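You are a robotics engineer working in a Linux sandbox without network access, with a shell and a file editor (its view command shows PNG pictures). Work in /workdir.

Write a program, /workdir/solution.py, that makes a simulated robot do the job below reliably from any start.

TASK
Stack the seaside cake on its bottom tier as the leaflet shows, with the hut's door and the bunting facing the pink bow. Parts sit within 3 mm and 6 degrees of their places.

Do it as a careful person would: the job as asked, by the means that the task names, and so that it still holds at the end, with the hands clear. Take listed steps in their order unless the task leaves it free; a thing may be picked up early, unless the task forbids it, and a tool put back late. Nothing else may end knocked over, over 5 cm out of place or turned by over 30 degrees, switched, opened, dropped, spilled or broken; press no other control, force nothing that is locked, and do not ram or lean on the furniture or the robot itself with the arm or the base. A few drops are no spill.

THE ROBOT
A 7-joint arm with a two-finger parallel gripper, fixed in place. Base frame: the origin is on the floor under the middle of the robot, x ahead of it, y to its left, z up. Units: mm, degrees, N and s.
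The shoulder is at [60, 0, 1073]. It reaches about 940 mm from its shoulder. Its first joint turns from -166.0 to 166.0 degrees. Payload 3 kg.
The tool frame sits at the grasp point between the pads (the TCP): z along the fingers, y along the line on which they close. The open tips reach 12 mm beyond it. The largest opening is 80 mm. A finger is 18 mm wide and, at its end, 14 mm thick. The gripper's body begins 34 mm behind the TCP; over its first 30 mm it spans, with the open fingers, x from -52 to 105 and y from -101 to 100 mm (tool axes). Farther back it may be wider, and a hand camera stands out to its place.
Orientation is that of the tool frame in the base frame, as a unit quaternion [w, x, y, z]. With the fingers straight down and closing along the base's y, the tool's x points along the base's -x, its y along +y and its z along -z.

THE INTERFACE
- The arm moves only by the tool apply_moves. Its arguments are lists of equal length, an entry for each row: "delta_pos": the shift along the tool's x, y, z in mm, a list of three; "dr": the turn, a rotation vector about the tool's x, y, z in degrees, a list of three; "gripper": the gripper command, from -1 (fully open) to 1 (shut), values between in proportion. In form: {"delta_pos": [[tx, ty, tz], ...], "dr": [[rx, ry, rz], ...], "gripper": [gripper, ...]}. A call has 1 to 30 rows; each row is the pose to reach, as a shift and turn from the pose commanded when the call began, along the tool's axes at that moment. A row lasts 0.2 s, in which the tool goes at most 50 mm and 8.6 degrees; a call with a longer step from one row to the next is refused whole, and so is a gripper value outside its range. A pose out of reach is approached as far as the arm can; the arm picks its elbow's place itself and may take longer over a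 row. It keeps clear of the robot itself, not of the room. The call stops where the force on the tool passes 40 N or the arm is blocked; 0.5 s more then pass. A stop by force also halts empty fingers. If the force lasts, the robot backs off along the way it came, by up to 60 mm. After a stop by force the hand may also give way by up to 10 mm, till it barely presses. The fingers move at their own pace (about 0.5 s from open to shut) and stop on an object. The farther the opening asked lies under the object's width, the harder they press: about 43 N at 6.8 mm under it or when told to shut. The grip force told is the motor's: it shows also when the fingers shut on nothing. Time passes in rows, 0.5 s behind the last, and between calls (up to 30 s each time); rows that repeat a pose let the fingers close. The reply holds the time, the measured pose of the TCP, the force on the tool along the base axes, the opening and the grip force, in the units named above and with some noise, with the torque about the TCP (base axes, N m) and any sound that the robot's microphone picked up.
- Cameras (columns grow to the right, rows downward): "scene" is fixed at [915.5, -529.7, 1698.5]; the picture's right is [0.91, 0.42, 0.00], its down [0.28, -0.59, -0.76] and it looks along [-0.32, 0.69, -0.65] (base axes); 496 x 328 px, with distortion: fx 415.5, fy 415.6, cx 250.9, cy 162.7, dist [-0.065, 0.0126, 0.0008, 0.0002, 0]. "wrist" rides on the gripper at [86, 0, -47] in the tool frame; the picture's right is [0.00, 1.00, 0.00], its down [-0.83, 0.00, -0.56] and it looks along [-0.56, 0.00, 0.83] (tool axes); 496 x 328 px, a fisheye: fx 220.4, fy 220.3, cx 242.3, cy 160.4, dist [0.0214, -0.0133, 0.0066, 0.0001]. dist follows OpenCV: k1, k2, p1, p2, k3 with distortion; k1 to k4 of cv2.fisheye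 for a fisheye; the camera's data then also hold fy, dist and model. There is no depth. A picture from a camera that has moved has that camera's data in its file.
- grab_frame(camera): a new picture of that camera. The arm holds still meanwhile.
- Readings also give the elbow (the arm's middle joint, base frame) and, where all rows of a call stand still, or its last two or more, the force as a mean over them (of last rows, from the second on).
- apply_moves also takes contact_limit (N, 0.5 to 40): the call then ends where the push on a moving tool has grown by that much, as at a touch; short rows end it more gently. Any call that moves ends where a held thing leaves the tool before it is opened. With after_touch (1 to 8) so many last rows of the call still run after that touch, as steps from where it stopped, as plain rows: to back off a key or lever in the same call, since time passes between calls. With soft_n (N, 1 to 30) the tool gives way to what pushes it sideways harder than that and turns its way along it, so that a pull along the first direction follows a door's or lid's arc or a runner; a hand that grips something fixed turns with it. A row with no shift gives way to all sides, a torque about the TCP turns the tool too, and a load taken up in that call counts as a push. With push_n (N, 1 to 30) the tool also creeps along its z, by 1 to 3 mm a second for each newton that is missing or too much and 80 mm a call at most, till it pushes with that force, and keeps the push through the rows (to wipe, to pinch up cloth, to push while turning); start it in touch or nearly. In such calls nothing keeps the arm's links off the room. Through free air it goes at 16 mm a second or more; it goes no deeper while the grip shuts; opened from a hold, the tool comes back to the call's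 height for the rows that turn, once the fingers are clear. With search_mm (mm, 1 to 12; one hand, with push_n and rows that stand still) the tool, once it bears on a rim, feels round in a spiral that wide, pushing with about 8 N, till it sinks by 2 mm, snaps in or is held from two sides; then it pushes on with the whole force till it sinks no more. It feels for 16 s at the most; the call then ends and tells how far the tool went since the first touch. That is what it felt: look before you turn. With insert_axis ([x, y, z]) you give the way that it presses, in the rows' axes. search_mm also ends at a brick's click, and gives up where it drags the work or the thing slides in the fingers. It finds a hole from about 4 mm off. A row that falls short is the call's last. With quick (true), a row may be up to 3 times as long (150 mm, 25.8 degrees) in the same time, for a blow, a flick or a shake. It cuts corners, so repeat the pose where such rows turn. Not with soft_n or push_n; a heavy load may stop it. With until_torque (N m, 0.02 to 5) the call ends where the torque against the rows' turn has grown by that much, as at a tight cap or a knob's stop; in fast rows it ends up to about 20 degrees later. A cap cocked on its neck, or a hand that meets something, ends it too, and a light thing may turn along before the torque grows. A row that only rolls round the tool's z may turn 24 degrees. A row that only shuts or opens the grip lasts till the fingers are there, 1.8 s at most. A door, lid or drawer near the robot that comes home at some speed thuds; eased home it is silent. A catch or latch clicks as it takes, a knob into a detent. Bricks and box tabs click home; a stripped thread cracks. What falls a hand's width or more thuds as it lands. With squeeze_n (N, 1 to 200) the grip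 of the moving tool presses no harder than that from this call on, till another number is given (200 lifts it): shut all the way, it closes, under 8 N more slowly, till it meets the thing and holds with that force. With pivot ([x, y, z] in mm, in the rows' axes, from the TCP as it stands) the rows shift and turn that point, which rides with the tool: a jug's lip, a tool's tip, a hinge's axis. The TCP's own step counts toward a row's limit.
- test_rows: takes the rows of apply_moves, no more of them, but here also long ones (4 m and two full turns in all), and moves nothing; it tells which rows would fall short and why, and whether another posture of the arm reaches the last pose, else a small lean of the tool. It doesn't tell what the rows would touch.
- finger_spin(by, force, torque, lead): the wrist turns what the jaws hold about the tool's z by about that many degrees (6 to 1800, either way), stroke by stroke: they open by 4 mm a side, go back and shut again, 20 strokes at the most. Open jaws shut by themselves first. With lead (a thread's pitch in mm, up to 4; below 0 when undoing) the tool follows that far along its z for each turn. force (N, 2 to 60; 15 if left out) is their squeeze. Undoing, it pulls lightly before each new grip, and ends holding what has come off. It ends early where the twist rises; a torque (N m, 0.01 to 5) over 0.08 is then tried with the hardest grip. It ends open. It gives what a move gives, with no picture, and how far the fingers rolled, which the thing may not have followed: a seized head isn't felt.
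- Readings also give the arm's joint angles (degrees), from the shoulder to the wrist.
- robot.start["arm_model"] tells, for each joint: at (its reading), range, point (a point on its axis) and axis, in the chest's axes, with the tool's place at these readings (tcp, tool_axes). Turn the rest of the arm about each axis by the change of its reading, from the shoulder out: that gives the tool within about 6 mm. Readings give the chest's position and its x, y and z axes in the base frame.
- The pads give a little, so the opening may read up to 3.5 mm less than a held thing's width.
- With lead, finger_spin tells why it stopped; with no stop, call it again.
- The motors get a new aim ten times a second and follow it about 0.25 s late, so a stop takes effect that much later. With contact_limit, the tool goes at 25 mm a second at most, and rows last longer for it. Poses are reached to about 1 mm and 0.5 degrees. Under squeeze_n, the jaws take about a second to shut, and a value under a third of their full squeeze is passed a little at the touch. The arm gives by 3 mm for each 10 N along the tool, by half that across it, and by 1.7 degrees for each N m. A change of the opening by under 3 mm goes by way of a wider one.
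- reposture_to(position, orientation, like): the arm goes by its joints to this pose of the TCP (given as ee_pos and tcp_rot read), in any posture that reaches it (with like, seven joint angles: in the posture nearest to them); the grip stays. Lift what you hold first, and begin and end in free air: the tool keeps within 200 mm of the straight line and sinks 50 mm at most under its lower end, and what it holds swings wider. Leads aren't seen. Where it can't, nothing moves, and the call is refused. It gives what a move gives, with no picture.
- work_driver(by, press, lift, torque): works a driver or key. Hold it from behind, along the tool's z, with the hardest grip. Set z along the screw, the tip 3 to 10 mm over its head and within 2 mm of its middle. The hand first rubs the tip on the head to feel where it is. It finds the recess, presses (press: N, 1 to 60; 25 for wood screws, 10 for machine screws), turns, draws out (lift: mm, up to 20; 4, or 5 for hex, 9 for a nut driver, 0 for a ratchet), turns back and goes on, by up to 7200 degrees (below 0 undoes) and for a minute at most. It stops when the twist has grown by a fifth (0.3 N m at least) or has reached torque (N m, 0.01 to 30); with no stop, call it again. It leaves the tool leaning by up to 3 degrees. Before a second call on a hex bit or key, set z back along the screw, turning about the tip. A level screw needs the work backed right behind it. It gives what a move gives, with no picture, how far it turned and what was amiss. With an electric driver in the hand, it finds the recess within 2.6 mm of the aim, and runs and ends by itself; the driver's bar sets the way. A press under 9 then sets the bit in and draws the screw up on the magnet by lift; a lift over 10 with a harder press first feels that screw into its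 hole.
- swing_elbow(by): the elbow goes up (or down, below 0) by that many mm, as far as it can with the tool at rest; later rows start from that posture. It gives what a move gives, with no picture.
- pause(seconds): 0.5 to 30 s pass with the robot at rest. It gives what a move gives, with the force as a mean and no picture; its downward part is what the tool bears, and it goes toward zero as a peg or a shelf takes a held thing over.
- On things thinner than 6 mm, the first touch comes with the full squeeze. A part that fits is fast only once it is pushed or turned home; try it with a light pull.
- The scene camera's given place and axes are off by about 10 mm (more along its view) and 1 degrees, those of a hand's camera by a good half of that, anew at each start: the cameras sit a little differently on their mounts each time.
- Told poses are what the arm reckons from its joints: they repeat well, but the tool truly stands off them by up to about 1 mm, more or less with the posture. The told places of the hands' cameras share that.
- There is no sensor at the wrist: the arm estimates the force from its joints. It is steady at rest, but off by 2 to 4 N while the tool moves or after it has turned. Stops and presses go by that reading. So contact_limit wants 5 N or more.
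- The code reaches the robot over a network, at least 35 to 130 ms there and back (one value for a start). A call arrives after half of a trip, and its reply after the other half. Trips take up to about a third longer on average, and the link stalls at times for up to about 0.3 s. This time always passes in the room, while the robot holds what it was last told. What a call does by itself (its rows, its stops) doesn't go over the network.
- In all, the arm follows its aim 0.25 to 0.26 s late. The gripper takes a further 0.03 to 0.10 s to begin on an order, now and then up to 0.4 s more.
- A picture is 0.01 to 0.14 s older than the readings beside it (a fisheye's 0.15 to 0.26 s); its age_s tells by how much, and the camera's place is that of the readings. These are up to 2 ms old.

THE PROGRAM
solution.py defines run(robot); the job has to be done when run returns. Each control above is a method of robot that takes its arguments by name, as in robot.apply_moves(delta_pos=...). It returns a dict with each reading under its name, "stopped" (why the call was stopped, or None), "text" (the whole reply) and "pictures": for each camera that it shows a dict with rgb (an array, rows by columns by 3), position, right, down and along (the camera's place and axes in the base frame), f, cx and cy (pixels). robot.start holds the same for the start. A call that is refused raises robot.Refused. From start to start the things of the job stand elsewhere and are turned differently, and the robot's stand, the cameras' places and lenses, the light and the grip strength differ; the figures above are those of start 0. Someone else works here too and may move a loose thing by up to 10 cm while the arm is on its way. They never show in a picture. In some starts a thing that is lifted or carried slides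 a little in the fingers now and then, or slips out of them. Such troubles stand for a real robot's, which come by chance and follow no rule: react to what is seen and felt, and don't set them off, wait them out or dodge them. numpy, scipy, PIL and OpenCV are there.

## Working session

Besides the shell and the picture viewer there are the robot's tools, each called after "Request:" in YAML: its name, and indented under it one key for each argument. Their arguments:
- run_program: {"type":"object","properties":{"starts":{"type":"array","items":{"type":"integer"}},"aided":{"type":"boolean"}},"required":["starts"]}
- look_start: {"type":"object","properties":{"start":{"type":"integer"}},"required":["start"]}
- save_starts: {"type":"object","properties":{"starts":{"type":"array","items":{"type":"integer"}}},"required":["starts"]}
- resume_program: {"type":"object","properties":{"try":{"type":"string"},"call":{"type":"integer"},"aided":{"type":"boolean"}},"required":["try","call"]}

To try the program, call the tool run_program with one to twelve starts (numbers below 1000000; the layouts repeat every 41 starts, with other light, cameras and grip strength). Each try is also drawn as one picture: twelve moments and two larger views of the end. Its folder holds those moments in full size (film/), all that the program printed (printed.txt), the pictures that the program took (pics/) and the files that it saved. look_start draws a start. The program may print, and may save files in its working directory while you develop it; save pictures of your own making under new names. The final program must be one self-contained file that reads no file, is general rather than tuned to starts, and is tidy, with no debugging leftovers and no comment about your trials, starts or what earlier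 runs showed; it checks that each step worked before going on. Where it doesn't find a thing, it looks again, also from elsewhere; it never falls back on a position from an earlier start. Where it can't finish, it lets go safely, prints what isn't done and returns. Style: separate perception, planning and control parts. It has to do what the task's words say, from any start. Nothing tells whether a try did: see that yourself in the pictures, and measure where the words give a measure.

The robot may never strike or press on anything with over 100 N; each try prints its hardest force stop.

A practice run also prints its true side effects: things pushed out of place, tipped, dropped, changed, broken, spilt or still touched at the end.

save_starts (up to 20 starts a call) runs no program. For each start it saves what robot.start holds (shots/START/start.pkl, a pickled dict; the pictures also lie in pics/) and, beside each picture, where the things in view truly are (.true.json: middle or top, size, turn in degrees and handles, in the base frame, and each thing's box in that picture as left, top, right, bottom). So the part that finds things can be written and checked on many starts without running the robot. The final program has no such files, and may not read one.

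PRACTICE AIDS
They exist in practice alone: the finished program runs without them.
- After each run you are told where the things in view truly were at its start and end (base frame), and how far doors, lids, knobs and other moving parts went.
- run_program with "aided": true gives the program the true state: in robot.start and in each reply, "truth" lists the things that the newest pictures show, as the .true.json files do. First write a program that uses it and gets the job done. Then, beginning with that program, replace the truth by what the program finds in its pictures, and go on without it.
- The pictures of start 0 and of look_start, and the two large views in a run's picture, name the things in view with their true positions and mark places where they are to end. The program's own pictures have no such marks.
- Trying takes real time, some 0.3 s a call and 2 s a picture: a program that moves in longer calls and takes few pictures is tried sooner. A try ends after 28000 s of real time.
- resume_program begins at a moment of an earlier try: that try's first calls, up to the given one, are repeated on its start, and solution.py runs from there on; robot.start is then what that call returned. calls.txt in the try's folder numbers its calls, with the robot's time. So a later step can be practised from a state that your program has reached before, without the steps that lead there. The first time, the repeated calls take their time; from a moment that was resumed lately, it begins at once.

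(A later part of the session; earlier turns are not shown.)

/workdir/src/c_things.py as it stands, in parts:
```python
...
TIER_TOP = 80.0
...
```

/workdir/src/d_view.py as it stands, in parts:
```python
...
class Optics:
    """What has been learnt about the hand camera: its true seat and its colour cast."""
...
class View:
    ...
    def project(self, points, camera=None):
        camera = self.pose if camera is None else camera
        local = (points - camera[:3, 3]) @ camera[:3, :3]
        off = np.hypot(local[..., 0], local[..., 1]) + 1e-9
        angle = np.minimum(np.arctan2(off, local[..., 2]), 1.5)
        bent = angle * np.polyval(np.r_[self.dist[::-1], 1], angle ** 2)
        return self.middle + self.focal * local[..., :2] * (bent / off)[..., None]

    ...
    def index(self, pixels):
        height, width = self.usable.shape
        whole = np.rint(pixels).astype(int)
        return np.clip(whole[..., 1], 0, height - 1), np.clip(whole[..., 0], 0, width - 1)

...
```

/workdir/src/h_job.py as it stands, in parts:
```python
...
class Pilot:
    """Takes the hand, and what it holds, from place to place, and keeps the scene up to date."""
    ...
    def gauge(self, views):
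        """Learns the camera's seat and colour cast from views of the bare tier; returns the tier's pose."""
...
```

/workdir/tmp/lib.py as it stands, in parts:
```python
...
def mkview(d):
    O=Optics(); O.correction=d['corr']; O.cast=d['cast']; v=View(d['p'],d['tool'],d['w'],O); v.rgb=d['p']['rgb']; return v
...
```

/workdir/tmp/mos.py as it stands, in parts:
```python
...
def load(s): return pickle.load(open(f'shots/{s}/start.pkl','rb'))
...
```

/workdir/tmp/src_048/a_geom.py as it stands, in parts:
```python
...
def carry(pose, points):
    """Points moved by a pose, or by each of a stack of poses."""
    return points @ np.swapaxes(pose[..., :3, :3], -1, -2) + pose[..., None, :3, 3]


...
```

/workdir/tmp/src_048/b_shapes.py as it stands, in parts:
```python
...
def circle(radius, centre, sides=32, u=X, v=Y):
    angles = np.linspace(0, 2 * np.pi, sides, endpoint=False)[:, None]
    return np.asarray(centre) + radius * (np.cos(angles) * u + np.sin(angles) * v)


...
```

```bash
cd /workdir && cat src/h_job.py
```

```text
# ----------------------------------------------------------------------------
# Control: travelling and looking
# ----------------------------------------------------------------------------

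class Pilot:
    """Takes the hand, and what it holds, from place to place, and keeps the scene up to date."""
    STOCK = [TOP_TIER, FOAM, RACK, PILLAR, PILLAR, PILLAR, PILLAR, PLATE, LEAFLET, ARCH, HUT, BALL]
    # Overviews: azimuth from the tier's, distance and height from the shoulder, and lean.
    SWEEPS = [[(-28, 420, 60, 0), (0, 420, 70, 12), (28, 420, 60, -8)],
              [(42, 600, 10, -6), (14, 640, 20, -6), (-14, 640, 20, -6), (-42, 600, 10, -6)],
              [(-45, 480, -90, 0), (-22, 480, -90, 0), (0, 400, -60, -10), (22, 480, -90, 0), (45, 480, -90, 0)]]
    # Looks at the tier that tell how the camera sits: azimuth from the tier's, lean, distance.
    GAUGING = [(95, 0, 200), (45, -24, 230), (0, 18, 220), (-45, -24, 280), (-95, 0, 200)]

    def __init__(self, robot):
        self.arm, self.planner, self.optics = Arm(robot), Planner(robot.start), Optics()
        self.shoulder = self.planner.kinematics.shoulder
        self.first_view = View(robot.start["pictures"]["wrist"], self.arm.pose, self.arm.opening, self.optics)
        self.fixed_camera = robot.start["pictures"]["scene"]
        self.scene, self.held, self.in_hand = None, None, None
        self.alarms = Counter()

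    def azimuth(self, point):
        return heading(point - self.shoulder)

    def relief(self):
        """What the hand must stay above; until the table has been seen, that is all below the shoulder."""
        if self.scene is None or any(thing.pose is None for thing in self.scene.all(LEAFLET)):
            return Relief(self.shoulder[2] - 60, [])
        return self.scene.relief(self.held)

    def check_hold(self):
        """Keeps a held part's pose up to date, and notices when it has left the fingers."""
        if self.held:
            self.held.pose = self.arm.pose @ self.in_hand
            if self.arm.empty:
                lost, self.held = self.held, None
                lost.pose = None
                raise Setback(f"the {lost.kind.name} slipped out of the fingers")

    def slide(self, target, step, settle=0, **options):
        arrived = self.arm.slide(target, step, settle, **options)
        self.check_hold()
        if not arrived:
            raise Setback(f"the arm was stopped: {self.arm.stopped}")

    def travel(self, target):
        arm, kinematics = self.arm, self.planner.kinematics
        (start,), _ = kinematics.solve(arm.aim[None], arm.joints[None])
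        (goal,), _ = kinematics.solve(target[None])
        load = carry(self.in_hand, self.held.kind.shape.skin) if self.held else None
        way = self.planner.route(start, goal, self.relief(), arm.opening, load)
        if way is None:
            raise Setback("there is no clear way for the arm")
        arm.follow([*kinematics.forward(way)[0][2:-1:2], target])
        self.check_hold()
        arrived = not arm.stopped and arm.take_posture(target, goal)
        self.check_hold()
        if not arrived:
            raise Setback(f"the arm didn't arrive: {arm.stopped}")

    def unhook(self):
        for postures in self.planner.way_round_mast(self.arm.joints):
            poses = self.planner.kinematics.forward(postures)[0]
            if not (self.arm.follow(poses[1:]) and self.arm.take_posture(poses[-1], postures[-1])):
                raise Setback("the arm didn't get round the mast")

    def snap(self):
        self.slide(self.arm.aim, 1)
        return View(self.arm.picture(), self.arm.pose, self.arm.opening, self.optics)

    def visit(self, poses):
        """A view from each of the poses that there is, beginning at the nearer end."""
        poses, views = [pose for pose in poses if pose is not None], []
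        ways = [np.linalg.norm(difference(self.arm.aim, pose) * (1, 1, 1, 5, 5, 5)) for pose in poses]
        for pose in poses if ways[:1] <= ways[-1:] else poses[::-1]:
            self.travel(pose)
            views.append(self.snap())
        return views

    def overviews(self, azimuth, stations):
        relief = self.relief()
        return self.visit([self.planner.overview(azimuth + aside, *rest, relief) for aside, *rest in stations])

    def close_views(self, target, wishes, ignoring=None):
        mount, relief = inverse(self.first_view.tool) @ self.first_view.pose, self.relief()
        sight = relief if ignoring is None else self.scene.relief(ignoring)
        azimuth = self.azimuth(target)
        return self.visit([self.planner.close_view(mount, target, (azimuth + aside, *rest), relief, sight)
                           for aside, *rest in wishes])

    def first_sight_of_tier(self):
        """The tier's rough pose; the search for it begins where the fixed camera is aimed."""
        eye, along = np.array(self.fixed_camera["position"]), np.array(self.fixed_camera["along"])
        start = self.azimuth(eye + along * (self.shoulder[2] - 300 - eye[2]) / along[2])
        pose = tier_from_holes(self.first_view)
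        for aside, reach in itertools.product((0, -30, 30, -70, 70), (420, 560)):
            if pose is None:
                pose = next(map(tier_from_holes, self.overviews(start + aside, [(0, reach, 60, 0)])), None)
        if pose is None:
            raise Setback("the bottom tier is nowhere to be seen")
        return pose

    def gauge(self, views):
        """Learns the camera's seat and colour cast from views of the bare tier; returns the tier's pose."""
        pairs = [(view, pose) for view in views if (pose := tier_from_holes(view)) is not None]
        if len(pairs) < 3:
            raise Setback("the bottom tier wasn't seen well enough")
        views, sightings = zip(*pairs)
        self.optics.cast = colour_cast(views, sightings)
        pose, scatter = calibrate(views, sightings)
        if scatter > 1:
            raise Setback("the views of the bottom tier disagree")
        return tier_front(views, pose)

    def survey(self):
        """Finds the tier, the table and everything on it, and gauges the camera."""
        self.scene = None
        self.unhook()
        views = self.overviews(self.azimuth(self.first_sight_of_tier()[:3, 3]), self.SWEEPS[0])
        tier = self.gauge(views)
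        scene = self.scene = Scene(tier, table_outline(views, tier))
        scene.things += [Thing(kind) for kind in self.STOCK]
        self.find_missing(views, needed=[LEAFLET])
        close = self.close_views(tier[:3, 3] + TIER_TOP * Z, self.GAUGING)
        better = self.gauge(close + views)
        scene.table = better[2, 3]
        for thing in scene.present():
            thing.pose = shift(*(better - tier)[:3, 3]) @ thing.pose
        scene.tier.pose = better
        for thing in scene.present(scene.tier):
            thing.pose = scene.refined(thing, views + close, thing.pose)
            if scene.support(thing, views + close) < 0.65:
                scene.locate(thing, views + close)
        self.find_missing(views + close)

    def find_missing(self, views=(), needed=PARTS):
        """Looks in the views for things whose place isn't known, and from elsewhere for those of the needed kinds."""
        scene, sweeps = self.scene, iter(self.SWEEPS)
        while True:
            for thing in scene.things:
                if thing.pose is None and views:
                    scene.locate(thing, views)
            missing = [thing.kind.name for thing in scene.things if thing.pose is None and thing.kind in needed]
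            if not missing:
                return
            stations = next(sweeps, None)
            if stations is None:
                raise Setback(f"the {missing[0]} is nowhere to be seen")
            views = self.overviews(self.azimuth(scene.tier.middle), stations)

    def watch(self, things, views):
        """Looks anew for those of the things that the views show to have been moved, three times each at most."""
        moved = [thing for thing in things
                 if thing.pose is not None and self.alarms[thing] < 3 and self.scene.gone_from(thing, views)]
        self.alarms.update(moved)
        for thing in moved:
            thing.pose = None
        if moved:
            self.find_missing(views)
            raise Setback(f"the {moved[0].kind.name} isn't where it was")

    def inspect(self, thing, loose):
        """Measures a thing's pose from two sides, with an eye on the other loose things."""
        distance = 150 + thing.kind.shape.radius
        views = self.close_views(thing.middle, [(aside, 0, distance) for aside in (45, -45)], thing)
        self.watch(loose, views)
        if not views or not self.scene.locate(thing, views):
            thing.pose = None
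            raise Setback(f"the {thing.kind.name} isn't where it was")


# ----------------------------------------------------------------------------
# Control: the job
# ----------------------------------------------------------------------------

class Builder:
    ROUNDS, PATIENCE = 40, 5
    # Sideways offsets in the tool's axes for one try after another at a close fit.
    PECKS = [(0, 0), (0, 0), (0.8, 0), (-0.8, 0), (0, 0.7), (0, -0.7), (1.6, 0), (-1.6, 0),
             (0.9, 0.9), (-0.9, -0.9), (0.9, -0.9), (-0.9, 0.9), (2.4, 0), (-2.4, 0)]

    def __init__(self, robot):
        self.pilot = Pilot(robot)
        self.arm, self.planner = self.pilot.arm, self.pilot.planner
        self.seats, self.places, self.grip = [], [], None
        self.turns, self.pressed_home, self.doubted = Counter(), set(), set()

    @property
    def scene(self):
        return self.pilot.scene

    def loose(self):
        placed = [seat.filled for seat in self.seats]
        return [thing for thing in self.scene.things if thing.kind not in (TIER, LEAFLET) and thing not in placed]

    def riders(self, base):
        return [seat.filled for seat in self.seats if seat.filled and seat.pose[2, 3] > base.pose[2, 3] + 5]

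    def build(self):
        """Works through the leaflet; returns the names of the parts that aren't in their places."""
        setbacks, unsure = Counter(), False
        for _ in range(self.ROUNDS):
            try:
                if not self.seats:
                    self.pilot.survey()
                    self.seats = recipe(self.scene)
                elif unsure or not self.open_seats():
                    self.review()
                    if not self.open_seats():
                        break
                else:
                    self.fill(self.open_seats())
                unsure = False
            except Setback as setback:
                print(f"Setback: {setback}.")
                setbacks[str(setback)] += 1
                unsure = not unsure
                if setbacks[str(setback)] == self.PATIENCE:
                    break
        self.stand_down()
        return [seat.kind.name for seat in self.seats if not seat.filled] if self.seats else ["whole cake"]

    def open_seats(self):
        """The seats of the leaflet's first step that isn't done."""
        seats = [seat for seat in self.seats if not seat.filled]
        return [seat for seat in seats if seat.kind is seats[0].kind]

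    def review(self):
        """Looks the cake over from two sides; what no longer seems to sit in its place counts as loose again."""
        pilot, scene = self.pilot, self.scene
        filled = [seat for seat in self.seats if seat.filled]
        if not pilot.held:
            self.arm.set_jaws(self.arm.WIDEST)
        height = max([TIER_TOP] + [seat.pose[2, 3] - scene.table for seat in filled])
        views = pilot.close_views(scene.tier.pose[:3, 3] + height * Z, [(aside, 6, 300) for aside in (40, -40)])
        scene.remeasure(scene.tier, self.riders(scene.tier), views)
        if scene.in_doubt(scene.tier, views) and not scene.follow_tier(self.riders(scene.tier), views):
            raise Setback("the bottom tier isn't where it was")
        for seat in filled:
            if not pilot.held and scene.in_doubt(seat.filled, views):
                print(f"The {seat.kind.name} seems to have left its place.")
                seat.filled = None
        pilot.find_missing(views, needed=())

    def stand_down(self):
        """Puts down what is still held and takes the hand well clear."""
        pilot, arm = self.pilot, self.arm
        with suppress(Setback):
            if pilot.held:
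                any(map(self.place, self.places[1:]))
        with suppress(Setback):
            if pilot.held:
                arm.press(arm.aim[2, 3] - self.scene.table, 8)
                self.let_go()
            if self.scene:
                pilot.overviews(pilot.azimuth(self.scene.tier.middle), [(-30, 380, 110, 0)])

    def next_part(self, kind):
        """The loose part to take next: one that has strayed, else the nearest; one that gives trouble has to wait."""
        def order(thing):
            tidy = thing.tilt < 10 and thing.pose[2, 3] < self.scene.table + 10
            return self.turns[thing] // 3, tidy, np.linalg.norm(thing.middle - self.pilot.shoulder)

        thing = min((thing for thing in self.loose() if thing.kind is kind), key=order)
        self.turns[thing] += 1
        return thing

    def fill(self, seats):
        """Brings a part to one of these seats, or to a rest if it has to be gripped anew first."""
        pilot, scene, kind = self.pilot, self.scene, seats[0].kind
        if not pilot.held:
            self.arm.set_jaws(self.arm.WIDEST)
            pilot.find_missing()
            thing = self.next_part(kind)
            pilot.inspect(thing, self.loose())
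            for seat in seats:  # whether the plate's hidden pegs are in can't be seen, only felt
                if seat.holds(thing) and (kind is not PLATE or thing in self.pressed_home):
                    seat.filled = thing
                    return
            grip, self.places = self.planner.transfer(scene, thing, seats)
            if grip is None:
                return self.rake(thing)
            self.pick(thing, grip)
        if not self.place(self.places[0]):
            put_down = any(map(self.place, self.places[1:]))
            raise Setback(f"the {kind.name} {'had to be put back' if put_down else 'cannot be put down as it is held'}")

    def rake(self, thing):
        """Shoves or drags a part that can't be gripped where it is to a better place."""
        pilot, arm = self.pilot, self.arm
        plan = self.planner.rake(self.scene, thing)
        if plan is None:
            raise Setback(f"there is no way to take hold of the {thing.kind.name}")
        start, stroke, on_top = plan
        arm.set_jaws(0)
        pilot.travel(shift(z=45) @ start)
        pilot.slide(start, 5, contact_limit=8)
        if (on_top or thing.flat) and arm.press(12 if on_top else 8, 9):
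            pilot.slide(shift(z=-1.5 if on_top else 1.5) @ arm.aim, 1)
        arm.slide(shift(*stroke) @ arm.aim, 2 if on_top else 4, contact_limit=18 if on_top else 9)
        if not on_top:
            arm.slide(shift(*-6 * unit(stroke)) @ arm.aim, 4)
        thing.pose = shift(*(arm.aim - start)[:2, 3]) @ thing.pose
        pilot.slide(shift(z=45) @ arm.aim, 8)

    def pick(self, thing, grip):
        pilot, arm, scene = self.pilot, self.arm, self.scene
        pilot.travel(thing.pose @ grip.pose @ shift(z=-Planner.APPROACH))
        arm.set_jaws(jaw_room(grip.width))
        views = [pilot.snap()]
        pilot.watch(self.loose(), views)
        pose = scene.fitted(thing, views, (1, 1, 0.3, 0.3, 0.3, 0.5))
        if scene.support(thing, views, pose) < 0.45 or np.linalg.norm((pose - thing.pose)[:3, 3]) > 3:
            raise Setback(f"the {thing.kind.name} isn't where it was")
        thing.pose, above = pose, arm.aim
        planned = pose @ grip.pose
        try:
            pilot.slide(planned, 5, 1, contact_limit=8)
            if thing.flat:
                propped = scene.relief(thing).gaps(carry(planned, finger_points(grip.width + 4))).min() > 7
                arm.press(3 if propped else 9, 9)
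            arm.set_jaws(0, thing.kind.squeeze)
            if arm.empty or abs(arm.opening - grip.width) > 5:
                raise Setback(f"the fingers didn't close on the {thing.kind.name}")
        except Setback:
            arm.set_jaws(jaw_room(grip.width))
            arm.slide(above, 12)
            raise
        pilot.held, self.grip = thing, grip
        self.pressed_home.discard(thing)
        pilot.in_hand = nudge(difference(arm.pose, planned) * (1, 0, 1, 0, 1, 0)) @ inverse(grip.pose)
        pilot.slide(shift(z=40) @ arm.aim, 8)

    def sight(self, seat):
        """Measures the held part and its base in one picture."""
        pilot, scene, thing = self.pilot, self.scene, self.pilot.held
        view = pilot.snap()
        thing.pose = scene.in_fingers(thing, view)
        pilot.in_hand = inverse(view.tool) @ thing.pose
        if seat.base and thing.kind is not PLATE:
            scene.remeasure(seat.base, self.riders(seat.base), [view])
            support = max(scene.support(base, [view]) for base in (seat.base, scene.tier))
            if support < 0.35 and scene.shown(scene.tier, [view]) > 40 and seat not in self.doubted:
                self.doubted.add(seat)  # after the review that follows, touch decides
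                raise Setback(f"the {seat.base.kind.name} doesn't seem to be where it was")

    def feel_for_pegs(self, goal):
        """Turns the plate's goal so that its hidden pegs meet the pillars.

        Half a scallop from the right turn the pegs land on the pillars' rims; farther off they pass them by.
        """
        def lands(angle):
            tool = goal @ turn(Z, angle * PLATE.period) @ inverse(self.pilot.in_hand)
            self.pilot.slide(shift(z=PLATE.peg + 6) @ tool, 6)
            landed = self.arm.press(PLATE.peg + 3, 6)
            self.pilot.slide(shift(z=PLATE.peg + 6) @ tool, 6)
            return landed

        scallops = {(True, True): 0, (True, False): -1, (False, True): 1, (False, False): 2}[lands(-0.5), lands(0.5)]
        if scallops and not lands(1.5 * np.sign(scallops)):
            raise Setback("the plate's pegs weren't felt on the pillars")
        return goal @ turn(Z, scallops * PLATE.period)

    def place(self, seats):
        """Lowers the held part into one of the seats and lets go; tells whether that could be done."""
        pilot, arm, thing = self.pilot, self.arm, self.pilot.held
        kind, hold, width = thing.kind, inverse(pilot.in_hand), arm.opening
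        if np.abs(difference(hold, self.grip.pose)).max() < 2:  # a tight plan isn't given up for a trifle
            hold, width = self.grip.pose, self.grip.width
        (cost, seat, goal), = self.planner.placings(hold[None], seats, pilot.relief(), width)
        if not np.isfinite(cost):
            return False
        spin, depth = inverse(seat.pose) @ goal, seat.depth

        def tool_for(height, aside=(0, 0)):
            tool = shift(z=depth + height) @ seat.pose @ spin @ inverse(pilot.in_hand)
            return shift(*(aside[0] * np.cross(tool[:3, 1], -Z) + aside[1] * tool[:3, 1])) @ tool

        def look_from(height, aside=(0, 0)):
            pilot.slide(tool_for(height, aside), 6)
            self.sight(seat)
            if not room_to_let_go(tool_for(leeway(seat) - depth), pilot.relief(), arm.opening):
                pilot.slide(shift(z=20) @ arm.aim, 6)
                raise Setback(f"the {kind.name} has shifted in the fingers")

        pilot.travel(tool_for(28))
        look_from(28)
        for attempt, peck in enumerate(self.PECKS):
            look_from(10, (0, 8 * (kind is ARCH)))
            if kind is PLATE and seat.base and attempt == 0:
                spin = inverse(seat.pose) @ self.feel_for_pegs(seat.pose @ spin)
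            pilot.slide(tool_for(7, peck), 5)
            arm.line_up(tool_for(3, peck), pilot.in_hand[:3, 3], 0.3 if depth else 2)
            pilot.check_hold()
            arm.press(depth + 8, 12 if depth and kind is not ARCH else 8)
            pilot.check_hold()
            if thing.pose[2, 3] - seat.pose[2, 3] < (2.5 if depth else 5):
                if kind is ARCH and seat.base:
                    self.lean_inwards(seat)
                self.let_go()
                if seat.base:
                    self.pressed_home.add(thing)
                    self.confirm(thing, seat, seat.pose @ spin)
                return True
            pilot.slide(shift(z=seat.pose[2, 3] + depth + 8 - thing.pose[2, 3]) @ arm.aim, 5)
        return False

    def lean_inwards(self, seat):
        """The arch tips to one side in its holes; this picks the side that is towards the cake's middle."""
        aside = (inverse(seat.pose) @ seat.tier.pose)[1, 3]
        lean = turn(X, np.clip(-2 * aside, -ARCH_PLAY / 2, ARCH_PLAY / 2))
        self.pilot.slide(seat.pose @ lean @ inverse(seat.pose) @ self.arm.aim, 2)

    def let_go(self):
        self.arm.set_jaws(self.arm.opening + 12)
        self.pilot.held = None
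        self.pilot.slide(shift(z=3) @ self.arm.aim, 3)
        self.pilot.slide(self.arm.aim @ shift(z=-47), 8)

    def confirm(self, thing, seat, expected):
        """Looks whether the part that was let go sits in its seat."""
        views = [self.pilot.snap()]
        if thing.kind is ARCH:
            expected = self.scene.leant(thing, views, expected)
        tilt = 1 if thing.kind is ARCH else 0.05
        thing.pose = self.scene.fitted(thing, views, (1, 1, 0.05, tilt, 0.05, 2), expected, frame=seat.pose)
        if self.scene.support(thing, views) < 0.45 or not seat.holds(thing):
            raise Setback(f"the {thing.kind.name} doesn't sit in its place")
        seat.filled = thing


def run(robot):
    undone = Builder(robot).build()
    print(f"Not done: {', '.join(undone)}." if undone else "The cake is stacked.")
```

```bash
cd /workdir && cat src/d_view.py && sed -n 1,60p src/c_things.py && cat tmp/q13.py tmp/q8.py && cat tmp/lib.py
```

```text
# ----------------------------------------------------------------------------
# Perception: pictures, and shapes fitted to them
# ----------------------------------------------------------------------------

class Optics:
    """What has been learnt about the hand camera: its true seat and its colour cast."""

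    def __init__(self):
        self.correction = np.eye(4)
        self.cast = np.zeros(2)


class View:
    """A hand camera's picture, with the tool's pose and opening when it was taken."""

    def __init__(self, picture, tool, opening, optics):
        self.tool, self.opening, self.optics = tool, opening, optics
        self.told = shift(*picture["position"])
        axes = np.stack([picture["right"], picture["down"], picture["along"]], axis=1)
        self.told[:3, :3] = Rotation.from_matrix(axes).as_matrix()
        self.focal = np.array([picture["f"], picture["fy"]])
        self.middle = np.array([picture["cx"], picture["cy"]])
        self.dist = np.array(picture["dist"], float)
        rgb = picture["rgb"].astype(np.float32)
        red, green, blue = cv2.split(rgb)
        self.tones = cv2.merge([(red + green + blue) / 3, 0.7 * (red - green), 0.7 * (blue - green)])
        logs = np.log(cv2.GaussianBlur(rgb, (0, 0), 0.8) + 6)
        self.chroma = logs[..., [0, 2]] - logs[..., [1]]
        self.usable = self._usable()

    @property
    def pose(self):
        return self.told @ self.optics.correction

    @property
    def eye(self):
        return self.pose[:3, 3]

    def _usable(self):
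        """Pixels inside the lens's image circle."""
        rows, columns = np.indices(self.tones.shape[:2])
        inside = np.hypot(columns - self.middle[0], rows - self.middle[1]) < 0.95 * self.tones.shape[1] / 2
        return cv2.erode(inside.astype(np.float32), np.ones((5, 5)), borderValue=0)

    def project(self, points, camera=None):
        camera = self.pose if camera is None else camera
        local = (points - camera[:3, 3]) @ camera[:3, :3]
        off = np.hypot(local[..., 0], local[..., 1]) + 1e-9
        angle = np.minimum(np.arctan2(off, local[..., 2]), 1.5)
        bent = angle * np.polyval(np.r_[self.dist[::-1], 1], angle ** 2)
        return self.middle + self.focal * local[..., :2] * (bent / off)[..., None]

    def rays(self, pixels):
        plane = (pixels - self.middle) / self.focal
        bent = np.linalg.norm(plane, axis=-1, keepdims=True) + 1e-9
        angle = bent
        for _ in range(4):
            angle = bent / np.polyval(np.r_[self.dist[::-1], 1], angle ** 2)
        return np.concatenate([plane / bent * np.sin(angle), np.cos(angle)], -1) @ self.pose[:3, :3].T

    def on_plane(self, pixels, height):
        """Where the pixels' rays meet a level plane; rays that hardly fall are left out."""
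        rays = self.rays(pixels)
        rays = rays[rays[:, 2] < -0.25]
        return self.eye + rays * (height - self.eye[2]) / rays[:, 2:]

    def colours(self):
        """For each pixel, the logarithm of the chance of each of COLOURS."""
        chroma, chances = (self.chroma - self.optics.cast).astype(np.float32), []
        for *pure, faded, spread in COLOURS.values():
            pure = np.float32(pure)
            share = np.clip(chroma @ pure / (pure @ pure + 1e-6), faded, 1)
            gaps = cv2.magnitude(chroma[..., 0] - share * pure[0], chroma[..., 1] - share * pure[1]) / spread
            chances.append(1 / (1 + gaps ** 2 / 4) ** 2)
        chances = np.stack(chances, -1)
        return np.log(chances / chances.sum(-1, keepdims=True) + 0.06)

    def index(self, pixels):
        height, width = self.usable.shape
        whole = np.rint(pixels).astype(int)
        return np.clip(whole[..., 1], 0, height - 1), np.clip(whole[..., 0], 0, width - 1)

    def cast_rays(self, rays, screens):
        """How far the rays go till they meet the hand or the (shape, pose) screens, and the colours they meet."""
        depths, colours = np.full(len(rays), np.inf), np.full(len(rays), -1)
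        fingers = [(FINGER, self.tool @ turn(Z, side) @ shift(y=self.opening / 2)) for side in (0, 180)]
        for shape, pose in [(PALM, self.tool), *fingers, *screens]:
            eye, local = (self.eye - pose[:3, 3]) @ pose[:3, :3], rays @ pose[:3, :3]
            for solid in shape.solids:
                hits = solid.hits(eye, local)
                colours[hits < depths] = solid.colour
                depths = np.minimum(depths, hits)
        return depths, colours

    def sees(self, points, screens):
        """Which points are in the picture and not hidden."""
        depths, _ = self.cast_rays(unit(points - self.eye), screens)
        in_picture = self.usable[self.index(self.project(points))] > 0
        return in_picture & (depths > np.linalg.norm(points - self.eye, axis=1) - 0.5)


class Outline:
    """The edges that a shape should show in a view, and the picture's edges across each of them."""

    def __init__(self, shape, pose, view, screens, reach, drawn_only=False):
        self.view = view
        rays = unit(shape.edge_points - carry(inverse(pose), view.eye[None]))
        first, second = np.sum(rays * shape.first, axis=1), np.sum(rays * shape.second, axis=1)
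        shown = (first * second < 0) | (shape.sharp & (np.minimum(first, second) < -0.1))
        shown = np.flatnonzero(shown & shape.drawn if drawn_only else shown)
        shown = shown[view.sees(carry(pose, shape.edge_points[shown]), [(shape, pose), *screens])]
        tangents = np.where(shape.sharp[:, None], shape.tangents, unit(np.cross(shape.first + shape.second, rays)))
        self.points = shape.edge_points[shown]
        self.pixels = view.project(carry(pose, self.points))
        along = view.project(carry(pose, self.points + 0.1 * tangents[shown])) - self.pixels
        self.weights = shape.edge_weights[shown] * np.minimum(np.linalg.norm(along, axis=1) * 10 * shape.step / 3, 1)
        self.normals = unit(along) @ np.array([[0, 1], [-1, 0]])
        facing = shape.first * np.abs(second)[:, None] + shape.second * np.abs(first)[:, None]
        outside = view.project(carry(pose, self.points + 0.1 * facing[shown])) - self.pixels
        self.outwards = np.sign(np.sum(outside * self.normals, axis=1)) * (first * second < 0)[shown]
        if len(shown):
            self._find_edges(unit(along), reach)

    def _find_edges(self, along, reach):
        steps = np.arange(-reach - 2, reach + 2.1, 0.5)
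        line = self.pixels[:, None] + steps[:, None] * self.normals[:, None]
        profile = sum(cv2.remap(self.view.tones, (line + side * along[:, None]).astype(np.float32), None,
                                cv2.INTER_LINEAR, borderMode=cv2.BORDER_REPLICATE) for side in (-1, 0, 1)) / 3
        slope = (profile[:, 3:-1] - profile[:, 1:-3] + profile[:, 4:] - profile[:, :-4]) / 3
        size = np.linalg.norm(slope, axis=2)
        before, here, after = size[:, :-2], size[:, 1:-1], size[:, 2:]
        peak = (here > before) & (here >= after)
        self.offsets = steps[3:-3] + 0.25 * (before - after) / np.minimum(before - 2 * here + after, -1e-6) * peak
        floor = 2.5 + 0.025 * profile[:, 3:-3, 0]
        self.strengths = peak * here ** 3 / (here ** 3 + floor ** 3)
        glare = profile[:, np.abs(steps) <= 2, 0].min(1) > 247
        self.weights = self.weights * np.where(glare, 0.3, 1)  # no edge can show where the picture is burnt out

    def misses(self, pose):
        """How far across its edge each point has moved at another pose, in pixels."""
        return np.sum((self.view.project(carry(pose, self.points)) - self.pixels) * self.normals, axis=1)

    def match(self, misses, blur):
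        """How well each point sits on an edge, and where that edge is."""
        votes = self.strengths * np.exp(-0.5 * ((self.offsets - misses[:, None]) / blur) ** 2)
        total = votes.sum(1)
        return total, (votes * self.offsets).sum(1) / (total + 1e-9)


def outlines(shape, pose, views, screens, reach, drawn_only=False):
    found = [Outline(shape, pose, view, screens, reach, drawn_only) for view in views]
    return [outline for outline in found if len(outline.points)]


def edge_support(shape, pose, views, screens=(), drawn_only=False):
    """The share of the shape's visible edges that the pictures show in the right place."""
    found = outlines(shape, pose, views, screens, 2, drawn_only)
    hits = sum(line.weights @ np.minimum(line.match(np.zeros(len(line.points)), 0.8)[0], 1) for line in found)
    return hits / (sum(line.weights.sum() for line in found) + 3)


def fit(shape, pose, views, freedom, screens=(), frame=None, blurs=(4, 2.5, 1.5, 1, 0.7)):
    """Moves a shape until its edges lie on those of the pictures.

    freedom: how far it may plausibly be from the given pose, along and about the axes of the frame
    (by default the base's axes at the shape's middle). blurs: the search's width in pixels, stage by stage.
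    """
    frame = shift(*carry(pose, shape.centre[None])[0]) if frame is None else frame
    local, state = inverse(frame) @ pose, np.zeros(7)
    stiffness = np.diag(1 / np.square([*freedom, 0.3]))  # the last unknown: how much the blur swells the outline
    for blur in blurs:
        found = outlines(shape, frame @ nudge(state[:6]) @ local, views, screens, int(2.5 * blur + 1.5))
        for _ in range(3):
            probes = [frame @ nudge(state[:6] + 0.01 * step) @ local for step in np.vstack([np.zeros(6), np.eye(6)])]
            normal, gradient = stiffness.copy(), -stiffness @ state
            for line in found:
                misses, *moved = [line.misses(probe) for probe in probes]
                slopes = np.vstack([(np.array(moved) - misses) / 0.01, line.outwards])
                misses = misses + state[6] * line.outwards
                total, targets = line.match(misses, blur)
                weights = line.weights * total / (total + 0.25) / max(1.0, blur / 2) ** 2
                normal += (slopes * weights) @ slopes.T
                gradient += (slopes * weights) @ (targets - misses)
            state = state + np.linalg.solve(normal, gradient)
    return frame @ nudge(state[:6]) @ local


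def upright_patch(xs, zs, y):
    return np.array([(xs[0], y, zs[0]), (xs[1], y, zs[0]), (xs[1], y, zs[1]), (xs[0], y, zs[1])], float)


def cake(radius, bottom, top, fillet, sides):
    arc = [(radius - fillet * (1 - np.cos(a)), top - fillet * (1 - np.sin(a))) for a in np.radians([0, 30, 60, 90])]
    return lathe([(radius, bottom), *arc], sides=sides)


# Each thing has its origin under its middle and its front towards -y.
TIER_TOP = 80.0
PILLAR_HOLES = [(38, 38), (-38, 38), (-38, -38), (38, -38)]
BALL_HOLE = (69, 0)
BALL_MIDDLE = 30.8


def tier_shape():
    holes = [Mark(circle(9, (x, y, TIER_TOP)), Z, 3) for x, y in PILLAR_HOLES]
    holes.append(Mark(turn(Z, 45)[:3, :3].dot(circle(7.35, (0, 0, TIER_TOP), 4).T).T, Z, 3))
    holes.append(Mark(circle(3, (*BALL_HOLE, TIER_TOP), 16), Z, 6))
    return Shape([Solid(cake(90, 8, TIER_TOP, 5, 72), weight=0.3),
                  Solid(lathe([(109.5, 0), (109.5, 8)], sides=72), weight=0.3)], holes, step=2)


def hut_shape():
    solids = [Solid(prism([(-18, 16), (18, 16), (18, 50.9), (0, 66.8), (-18, 50.9)], (-16, 16)), "pink"),
              Solid(box((-4.7, 4.7), (-4.7, 4.7), (0, 16)))]
    marks = [Mark(upright_patch((-7.2, 7.2), (16, 42), -16.5), -Y, 1, "blue"),
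             Mark(circle(4.2, (0, -16.5, 52.5), 16, X, Z), -Y, 1, "yellow")]
    for side in (-1, 1):
        roof = [(0, 70.5), (22.4 * side, 50.8), (20.6 * side, 48.7), (0, 66.8)]
        solids.append(Solid(prism(roof, (-18.1, 18.1)), "lime"))
        marks.append(Mark(upright_patch((7.7 * side, 12.9 * side), (16, 50.9), -16), -Y, 0.5, "white"))
    return Shape(solids, marks)


def ball_shape():
    stripes = [Solid(sphere(14.1, (0, 0, BALL_MIDDLE), np.linspace(45 * k, 45 * k + 45, 4), 13), colour)
               for k, colour in enumerate(["red", "white", "yellow", "white"] * 2)]
    return Shape([*stripes, Solid(lathe([(1.6, 0), (2.6, 1.5), (2.6, 17.7)], sides=16))])


def pillar_shape():
    collar = [(9.6 + 3.5 * np.cos(a), 41.7 + 4.3 * np.sin(a)) for a in np.radians(np.arange(-90, 91, 22.5))]
    return Shape([Solid(lathe([(7.2, 0), (8.7, 2), (8.7, 37.4)])), Solid(lathe(collar, sides=24), weight=0.5),
                  Solid(lathe([(9.6, 46), (9.6, 104.4)]), weight=0.6), Solid(lathe([(12.5, 104.4), (12.5, 115.5)]))],
                 [Mark(circle(5.3, (0, 0, 115.5), 24), Z, 2)])


def plate_shape():
    angles = np.linspace(0, 2 * np.pi, 128, endpoint=False)[:, None]
    rim = circle(70.4 + 2.6 * np.abs(np.cos(8 * angles)), (0, 0, 0), 128)
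    solids = [Solid(lathe([(70.4, 9), (70.4, 13.5)], sides=48), weight=0),
              Solid(lathe([(6, 13.5), (6, 42), (1.5, 47)], sides=24))]
    solids += [Solid(lathe([(5, 0), (5, 9)], x, y, 12), weight=0) for x, y in PILLAR_HOLES]
    return Shape(solids, [Mark(rim + 13.5 * Z, Z), Mark(rim + 9 * Z, Z, 0.3)], step=2)


exec(open('/workdir/tmp/lib.py').read())
L=runlog('058_start404'); vs=[mkview(d) for d in L]; O=Optics()
for v in vs: v.optics=O
class P: optics=O
tier=Pilot.gauge(P,vs); print(O.cast)
for v in vs:
    pts=np.vstack([circle(r,tier[:3,3],48) for r in (125,135,150)])
    c=v.chroma[v.index(v.project(pts))]; print('table',np.median(c,0).round(3),np.median(c-O.cast,0).round(3),np.median(v.rgb[v.index(v.project(pts))],0),'icing',np.median(v.rgb[v.index(v.project(carry(tier,circle(25,TIER_TOP*Z))))],0))
sheet([v.rgb[:,:,::-1] for v in vs[-3:]]+[cv2.imread(f'/workdir/runs/058_start404/pics/000_{c}.png') for c in ('scene','wrist')],3)
import sys; AA=sys.argv[1:]
exec(open('/workdir/tmp/lib.py').read())
run=AA[0]; ns=eval(AA[1]); L=runlog(run)
ref=mkscene(L[int(AA[2])])
for order in ([TOP_TIER, FOAM, RACK, PILLAR, PILLAR, PILLAR, PILLAR, PLATE, LEAFLET, ARCH, HUT, BALL],):
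    vs=[mkview(L[n]) for n in ns]; O=Optics()
    for v in vs: v.optics=O
    class P: optics=O
    tier=Pilot.gauge(P,vs); sc=Scene(tier,table_outline(vs,tier)); sc.things+=[Thing(k) for k in order]
    for th in sc.things[1:]:
        t0=time.time(); r=sc.locate(th,vs)
        print(th.kind.name,r,r and '%.2f'%sc.support(th,vs), r and min((np.linalg.norm(th.middle-o.middle).round(1) for o in ref.all(th.kind) if o.pose is not None),default=None),'%.0fs'%(time.time()-t0),flush=True)
import pickle,sys,time,glob,json
for f in sorted(glob.glob('/workdir/src/[a-z]_*.py')): exec(compile(open(f).read(),f,'exec'))
def Pose(r):
    q=r['tcp_rot']; T=shift(*r['ee_pos']); T[:3,:3]=Rotation.from_quat([*q[1:],q[0]]).as_matrix(); return T
def at(x,y,z,yaw): return shift(x,y,z)@turn(Z,yaw)
def show(T): return 'p %s yaw %.2f tilt %.2f'%(T[:3,3].round(2),heading(T[:3,0]),angle_between(T[:3,2],Z))
np.set_printoptions(suppress=True,linewidth=200)
def logviews(run,O,f='log.pkl'):
    out=[]
    for tag,p,T,w in pickle.load(open(f'/workdir/runs/{run}/{f}','rb')):
        v=View(p,T,w,O); v.rgb=p['rgb']; v.tag=tag; out.append(v)
    return out
def overlay(v,items,size=400,pad=12,screens=(),box_=None,draw=True):
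    ls=[Outline(s,p,v,screens,2) for s,p in items]; px=np.vstack([l.pixels for l in ls if len(l.points)] or [np.array([[0,0],[496,328.]])])
    lo,hi=px.min(0)-pad,px.max(0)+pad
    if box_ is not None: lo,hi=np.array(box_[:2]),np.array(box_[2:])
    c=(lo+hi)/2; k=size/(hi-lo).max()
    M=np.array([[-k,0,size/2+k*c[0]],[0,-k,size/2+k*c[1]]])
    im=cv2.warpAffine(v.rgb[:,:,::-1],M,(size,size),flags=cv2.INTER_CUBIC)
    for l in ls:
        if not len(l.points) or not draw: continue
        t=l.match(np.zeros(len(l.points)),0.8)[0]
        for q,g in zip(l.pixels@M[:,:2].T+M[:,2],t): cv2.circle(im,(int(q[0]*16),int(q[1]*16)),14,(255,0,0) if g>0.4 else (0,0,255),-1,cv2.LINE_AA,4)
    return im
def sheet(ims,cols,f='/workdir/tmp/s.png'):
    ims=list(ims)
    while len(ims)%cols: ims.append(ims[0]*0)
    cv2.imwrite(f,np.vstack([np.hstack(ims[i:i+cols]) for i in range(0,len(ims),cols)]))
_d=open('/workdir/tmp/dev.py').read(); exec(_d[_d.index('import inspect'):]); exec(open('/workdir/tmp/models.py').read())
def O24():
    O=Optics(); O.correction=nudge([6.77,2.42,12.6,.17,.35,-.42]); return O
def picviews(run,O,names=None):
    out=[]; st=pickle.load(open('/workdir/shots/%d/start.pkl'%(int(run.split('start')[1])%41),'rb')); v=View(st['pictures']['wrist'],Pose(st),80,O); M=inverse(v.tool)@v.told
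    for f in sorted(glob.glob(f'/workdir/runs/{run}/pics/*wrist.json')):
        p=json.load(open(f)); p['rgb']=cv2.imread(f[:-4]+'png')[:,:,::-1].copy(); v=View(p,np.eye(4),80,O); v.tool=v.told@inverse(M); v.rgb=p['rgb']; out.append(v)
    return out
def truth0(n):
    T={}
    for c in ('scene','wrist'):
        for t in json.load(open(f'/workdir/shots/{n%41}/pics/000_{c}.true.json'))['things']: T[(t['name'],tuple(t['centre']))]=t
    return list(T.values())
KINDS={k.name:k for k in (TIER,HUT,BALL,PILLAR,PLATE,TOP_TIER,ARCH)}
def truethings(tr,dz=0):
    out=[]
    for t in tr:
        if t['name'] in KINDS and t['tilt']<5:
            out.append(Thing(KINDS[t['name']],at(*t['centre'][:2],t['foot_top_z'][0]+dz,t['yaw'])))
    P=[t.pose for t in out if t.kind is PILLAR]; A=[t.pose for t in out if t.kind is ARCH][0]
    out.append(Thing(RACK,at(*np.mean([p[:2,3] for p in P],0),740+dz,heading(P[0][:3,0])))); out.append(Thing(FOAM,A@shift(y=-38.3,z=-4)))
    return out
KINDS.update({k.name:k for k in (FOAM,RACK,LEAFLET)})
def runlog(run):
    out=[]; f=open(f'/workdir/runs/{run}/views.pkl','rb')
    while True:
        try: out.append(pickle.load(f))
        except EOFError: return out
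def mkview(d):
    O=Optics(); O.correction=d['corr']; O.cast=d['cast']; v=View(d['p'],d['tool'],d['w'],O); v.rgb=d['p']['rgb']; return v
def mkscene(d):
    s=d['scene']; sc=Scene(s['things'][0][1],ConvexHull(s['outline'])); sc.table=s['table']; sc.things+=[Thing(KINDS[n],p) for n,p in s['things'][1:]]; return sc
def planner(n): return Planner(pickle.load(open(f'/workdir/shots/{n%41 if n%41<40 else 0}/start.pkl','rb')))
KINDS.update({'junk '+k.name:Kind('junk '+k.name,k.shape) for k in PARTS})
```

```bash
cd /workdir && cat src/g_arm.py && cat tmp/dbg.py && cat tmp/ed.py && cat tmp/fin.py && ls runs | tail -30
```

```text
# ----------------------------------------------------------------------------
# Control: the arm and its gripper
# ----------------------------------------------------------------------------

class Setback(Exception):
    """A step did not work; it may be tried again after a new look."""


class Arm:
    """Sends absolute poses as rows, and keeps track of the pose that the robot was last told."""
    ROWS, WIDEST = 30, 80.0

    def __init__(self, robot):
        self.robot, self.reading = robot, robot.start
        self.aim, self.asked_opening = self.pose, self.WIDEST

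    @property
    def pose(self):
        w, *vector = self.reading["tcp_rot"]
        pose = shift(*self.reading["ee_pos"])
        pose[:3, :3] = Rotation.from_quat([*vector, w]).as_matrix()
        return pose

    @property
    def joints(self):
        return np.array(self.reading["joint angles"], float)

    @property
    def opening(self):
        return self.reading["gripper_width"]

    @property
    def stopped(self):
        return self.reading["stopped"]

    @property
    def empty(self):
        return self.opening < 1 or "left the tool" in (self.stopped or "")

    def follow(self, poses, **options):
        """Runs through the poses, a row each; tells whether it got to the end."""
        for first in range(0, len(poses), self.ROWS):
            chunk = poses[first:first + self.ROWS]
            rows = np.array([difference(self.aim, pose) for pose in chunk])
            try:
                self.reading = self.robot.apply_moves(
                    delta_pos=rows[:, :3].tolist(), dr=rows[:, 3:].tolist(),
                    gripper=[1 - 2 * self.asked_opening / self.WIDEST] * len(rows), **options)
            except self.robot.Refused as refusal:
                raise Setback(f"a move was refused: {refusal}") from refusal
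            cut_short = self.stopped or any("out of reach" in key for key in self.reading)
            self.aim = self.pose if cut_short else chunk[-1]
            if cut_short:
                return False
        return True

    def slide(self, target, step=20.0, settle=0, **options):
        """Moves in a straight line, by so many mm a row, and rests there for some rows."""
        way = difference(self.aim, target)
        count = int(max(np.linalg.norm(way[:3]) / step, np.linalg.norm(way[3:]) / min(8, step))) + 1
        poses = [self.aim @ nudge(way * k / count) for k in range(1, count + 1)]
        return self.follow(poses + [target] * settle, **options)

    def take_posture(self, target, joints):
        """Goes to the pose in the posture nearest to these joints; tells whether it is there."""
        x, y, z, w = Rotation.from_matrix(target[:3, :3]).as_quat()
        with suppress(self.robot.Refused):
            self.reading = self.robot.reposture_to(position=target[:3, 3].tolist(), orientation=[w, x, y, z],
                                                   like=joints.tolist())
        there = np.abs(difference(self.pose, target)).max() < 4
        self.aim = target if there else self.pose
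        return there

    def line_up(self, target, point, tolerance):
        """Hops on the spot until a point that rides with the tool is level with where the target puts it."""
        wanted, slips = carry(target, point[None])[0], []
        for _ in range(7):
            aim = shift(*-np.mean(slips, axis=0)) @ target if slips else target
            if not self.follow([shift(z=3) @ aim, aim, aim]):
                return False
            reached = carry(self.pose, point[None])[0]
            if np.linalg.norm((reached - wanted)[:2]) < tolerance:
                break
            slips.append((reached - carry(aim, point[None])[0]) * (1, 1, 0))
        return True

    def press(self, depth, force):
        """Goes straight down, by this depth at most, until it meets the force, and eases off; tells if it met it."""
        top = self.aim
        met = not self.slide(shift(z=-depth) @ top, 2, contact_limit=force)
        relaxed = shift(z=self.pose[2, 3] - top[2, 3]) @ top
        if not met:
            self.slide(relaxed, 6)
        self.aim = relaxed
        return met

    def set_jaws(self, opening, squeeze=20.0):
        """Opens or shuts the fingers and waits till they are there, or at rest on something."""
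        self.asked_opening = min(opening, self.WIDEST)
        for rows in (2 if opening else 5, 3, 5, 5, 5):
            before = self.opening
            self.follow([self.aim] * rows, squeeze_n=squeeze)
            if abs(self.opening - self.asked_opening) < 1.5 or abs(self.opening - before) < 0.7:
                break

    def picture(self):
        return self.robot.grab_frame(camera="wrist")["pictures"]["wrist"]


# ---- development logging (not part of the final file)
import pickle, time, os, traceback
np.set_printoptions(suppress=True, linewidth=200)
LOG = open('trace.txt', 'w', buffering=1); NV = [0]; T0 = time.time(); B = [None]
def say(*a): print('%6.1f' % (B[0].arm.reading['t'] if B[0] else 0), *a, file=LOG)
def show(T): return 'None' if T is None else 'p%s y%.1f t%.1f' % (T[:3, 3].round(1), heading(T[:3, 0]), angle_between(T[:3, 2], Z))
def _wrap(cls, name, after=None, before=None):
    old = getattr(cls, name)
    def new(self, *a, **k):
        pre = before(self, *a, **k) if before else None; t0 = time.time()
        r = old(self, *a, **k)
        if after: after(self, r, pre, time.time() - t0, *a, **k)
        return r
    setattr(cls, name, new)
KNOWN = {'stops so far','stopped','text','t','ee_pos','tcp_rot','contact_force','ft_torque','gripper_width','gripper_force','joint angles','elbow','chest position','chest axes','pictures','truth','mean force',"joints allow a turn about the tool's z of",'arm_model'}
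def _follow(self, r, pre, dt, poses, **k):
    l = self.reading; extra = {a: b for a, b in l.items() if a not in KNOWN and not a.startswith('stopped in')}
    if (l['stopped'] and 'as much as was asked' not in l['stopped']) or extra: say('   follow', l['stopped'] and l['stopped'][:70], extra, l['ee_pos'], 'w', l['gripper_width'])
_wrap(Arm, 'follow', _follow)
def _picture(self):
    r = self.robot.grab_frame(camera='wrist'); self.truth = r.get('truth'); self.last = r['pictures']['wrist']; return self.last
Arm.picture = _picture
def _snap(self, v, pre, dt):
    v.n = NV[0]; NV[0] += 1
    st = None if self.scene is None else dict(table=self.scene.table, outline=self.scene.outline.points[self.scene.outline.vertices], things=[(t.kind.name, t.pose) for t in self.scene.things])
    with open('views.pkl', 'ab') as f: pickle.dump(dict(p=self.arm.last, tool=v.tool, w=v.opening, corr=self.optics.correction, cast=self.optics.cast, scene=st, held=self.held and self.scene.things.index(self.held), truth=self.arm.truth, t=self.arm.reading['t']), f)
_wrap(Pilot, 'snap', _snap)
def _err(thing):
    tr = [t for t in (B[0].arm.truth or []) if t['name'] == thing.kind.name]
    if not tr or thing.pose is None: return ''
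    t = min(tr, key=lambda t: np.linalg.norm(thing.middle - t['centre']))
    return 'ERR %s y%.0f t%d' % ((thing.middle - t['centre']).round(1), wrap(heading(thing.pose[:3, 0]) - t['yaw'], thing.kind.period), t['tilt'])
_wrap(Scene, 'locate', lambda s, r, p, dt, th, vs: say('locate', th.kind.name, [v.n for v in vs], r, show(th.pose), r and '%.2f' % s.support(th, vs), _err(th), '%.1fs' % dt))
_wrap(Pilot, 'gauge', lambda s, r, p, dt, vs: say('gauge', show(r), difference(np.eye(4), s.optics.correction).round(2), s.optics.cast.round(2)))
_wrap(Planner, 'transfer', lambda s, r, p, dt, sc, th, seats: say('transfer', th.kind.name, r[0] and (round(r[0].cost, 1), r[0].width, 'lean %.0f/%.0f' % (angle_between((th.pose @ r[0].pose)[:3, 2], -Z), angle_between(r[0].pose[:3, 2], -Z)), 'seat' if r[1][0][0].base else show(r[1][0][0].pose)), '%.1fs' % dt))
_wrap(Planner, 'rake', lambda s, r, p, dt, sc, th: say('rake', th.kind.name, r and (show(r[0]), r[1].round()), '%.1fs' % dt))
_wrap(Builder, 'pick', lambda s, r, p, dt, th, g: say('picked', th.kind.name, 'v', NV[0] - 1, 'w', s.arm.opening))
def _sight(s, r, pre, dt, seat):
    th = s.pilot.held; v = s.pilot.lastview
    say('sight', v.n, 'hand', difference(np.eye(4), s.pilot.in_hand @ inverse(pre[0])).round(1), '%.2f' % s.scene.support(th, [v]), *(('base', difference(pre[1], seat.base.pose).round(1)[[0, 1, 2, 5]], '%.2f' % s.scene.support(seat.base, [v])) if seat.base else ()), 'w', s.arm.opening, _err(th))
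_wrap(Pilot, 'snap', lambda s, v, p, dt: setattr(s, 'lastview', v))
_wrap(Builder, 'sight', _sight, lambda s, seat: (s.pilot.in_hand, seat.base and seat.base.pose))
_wrap(Arm, 'press', lambda s, r, p, dt, d, f: say('press', round(d, 1), f, r, 'went %.1f' % (p[2, 3] - s.pose[2, 3]), 'side', (s.pose - p)[:2, 3].round(1), s.reading['contact_force']), lambda s, d, f: s.pose)
_wrap(Builder, 'confirm', lambda s, r, p, dt, th, seat, e: say('released', th.kind.name, 'v', NV[0] - 1, difference(seat.pose, th.pose).round(1), '%.2f' % s.scene.support(th, [s.pilot.lastview]), _err(th)))
_wrap(Scene, 'gone_from', lambda s, r, p, dt, th, vs: r and say('GONE', th.kind.name, [v.n for v in vs], _err(th)))
_wrap(Scene, 'in_doubt', lambda s, r, p, dt, th, vs: r and say('DOUBT', th.kind.name, [v.n for v in vs], _err(th)))
_wrap(Builder, 'place', lambda s, r, p, dt, seats: (r and seats[0].base) or say('place', bool(seats[0].base), r))
def _sb(self, *a): Exception.__init__(self, *a); say('SETBACK', *a, 'v', NV[0] - 1)
Setback.__init__ = _sb
_wrap(Builder, '__init__', lambda s, r, p, dt, robot: B.__setitem__(0, s))
_wrap(Arm, 'take_posture', lambda s, r, p, dt, T, j: (not r or np.abs(s.joints - j).max() > 15) and say('posture', r, j.round(), s.joints.round(), s.reading['stopped']))
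def sub(p,a,b,n=1):
    s=open(p).read(); assert s.count(a)>=1,(p,a); open(p,'w').write(s.replace(a,b,n))
def between(p,a,b,new):
    s=open(p).read(); i=s.index(a); j=s.index(b,i) if b else len(s); open(p,'w').write(s[:i]+new+s[j:])
import sys; AA=sys.argv[1:]
exec(open('/workdir/tmp/lib.py').read())
rows=[]
for run in sorted(glob.glob('/workdir/runs/'+AA[0])):
    if 'stacked' not in open(run+'/printed.txt').read(): continue
    run=run.split('/')[-1]; L=runlog(run); T={}
    for d in L[-3:]:
        for t in d['truth'] or []: T[t['name']]=t
    if not all(k in T for k in ('bunting arch','top tier','bottom tier','separator plate')): continue
    c=lambda k: np.array(T[k]['centre'][:2]); R=turn(Z,T['bottom tier']['yaw'])[:2,:2]
    print(run[4:],'plate',((c('separator plate')-c('bottom tier'))@R).round(1),'top',((c('top tier')-c('bottom tier'))@R).round(1),'arch',((c('bunting arch')-c('bottom tier'))@R).round(1),'%.1f'%np.linalg.norm(c('bunting arch')-c('bottom tier')),'on top %.1f'%np.linalg.norm(c('bunting arch')-c('top tier')),'tilt',T['bunting arch']['tilt'],'yaw',wrap(T['bunting arch']['yaw']-T['bottom tier']['yaw'],180))
050_start384
050_start386
050_start387
050_start388
050_start390
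050_start391
050_start392
050_start393
050_start394
050_start396
050_start398
051_start390
052_start390
053_start390
054_start390
055_start360
056_start384
057_start384
058_start386
058_start390
058_start399
058_start400
058_start401
058_start402
058_start403
058_start404
058_start405
058_start406
058_start407
058_start408
```

```bash
cd /workdir && grep -n "COLOURS" -A14 src/b_shapes.py | head -40; cat > tmp/q14.py <<'EOF'
exec(open('/workdir/tmp/lib.py').read())
import os
seen=set(); out=[]
for run in sorted(glob.glob('/workdir/runs/0[3-5]*_start*'))[::-1]:
    n=int(run.split('start')[1])
    if n in seen or not os.path.exists(run+'/views.pkl'): continue
    f=open(run+'/views.pkl','rb'); L=[]
    try:
        while len(L)<9: L.append(pickle.load(f))
    except EOFError: pass
    sc=[d for d in L if d['scene']]
    pre=[d for d in L if not d['scene']][-3:]
    if len(pre)<3: continue
    seen.add(n)
    vs=[mkview(d) for d in pre]
    if sc:
        tier=sc[0]['scene']['things'][0][1]
        for v in vs: v.optics.correction=sc[0]['corr']
    else:
        O=Optics()
        for v in vs: v.optics=O
        class P: optics=O
        try: tier=Pilot.gauge(P,vs)
        except Exception as e: print(run,e); continue
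    def grab(vs,pts):
        ix=[v.index(v.project(carry(tier,pts))) for v in vs]
        return np.vstack([v.chroma[i] for v,i in zip(vs,ix)]),np.vstack([v.rgb[i] for v,i in zip(vs,ix)])
    ice=circle(25,TIER_TOP*Z); ring=np.vstack([circle(r,(0,0,0),48) for r in (125,135,150)])
    close=[mkview(d) for d in sc[:5]]
    for v in close: v.optics.correction=vs[0].optics.correction
    out.append((n,grab(vs,ice),grab(vs,ring),grab(close,ice) if close else None,grab(close,ring) if close else None))
pickle.dump(out,open('/workdir/tmp/cast.pkl','wb')); print(len(out))
EOF
OMP_NUM_THREADS=1 timeout 550 python3 tmp/q14.py
```

```text
7:COLOURS = {
8-    "white": (0.0, 0.0, 1.0, 0.035), "table": (-0.17, -0.025, 0.85, 0.035), "sky": (-0.22, 0.11, 0.75, 0.035),
9-    "lime": (-0.3, -0.9, 0.4, 0.06), "pink": (0.57, 0.38, 0.25, 0.05), "blue": (-0.58, 0.19, 0.45, 0.05),
10-    "red": (0.85, -0.1, 0.25, 0.05), "yellow": (0.1, -1.25, 0.3, 0.06), "wood": (0.14, -0.22, 0.75, 0.035),
11-    "foam": (0.04, -0.16, 0.8, 0.03),
12-}
13:COLOUR_INDEX = {name: i for i, name in enumerate(COLOURS)}
14-
15-
16-def circle(radius, centre, sides=32, u=X, v=Y):
17-    angles = np.linspace(0, 2 * np.pi, sides, endpoint=False)[:, None]
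18-    return np.asarray(centre) + radius * (np.cos(angles) * u + np.sin(angles) * v)
19-
20-
21-def lathe(profile, x=0.0, y=0.0, sides=32):
22-    """Corners of an upright turned solid with this (radius, height) profile."""
23-    return np.vstack([circle(radius, (x, y, z), sides) for radius, z in profile])
24-
25-
26-def box(xs, ys, zs):
27-    return np.array(list(itertools.product(xs, ys, zs)), float)
116
```

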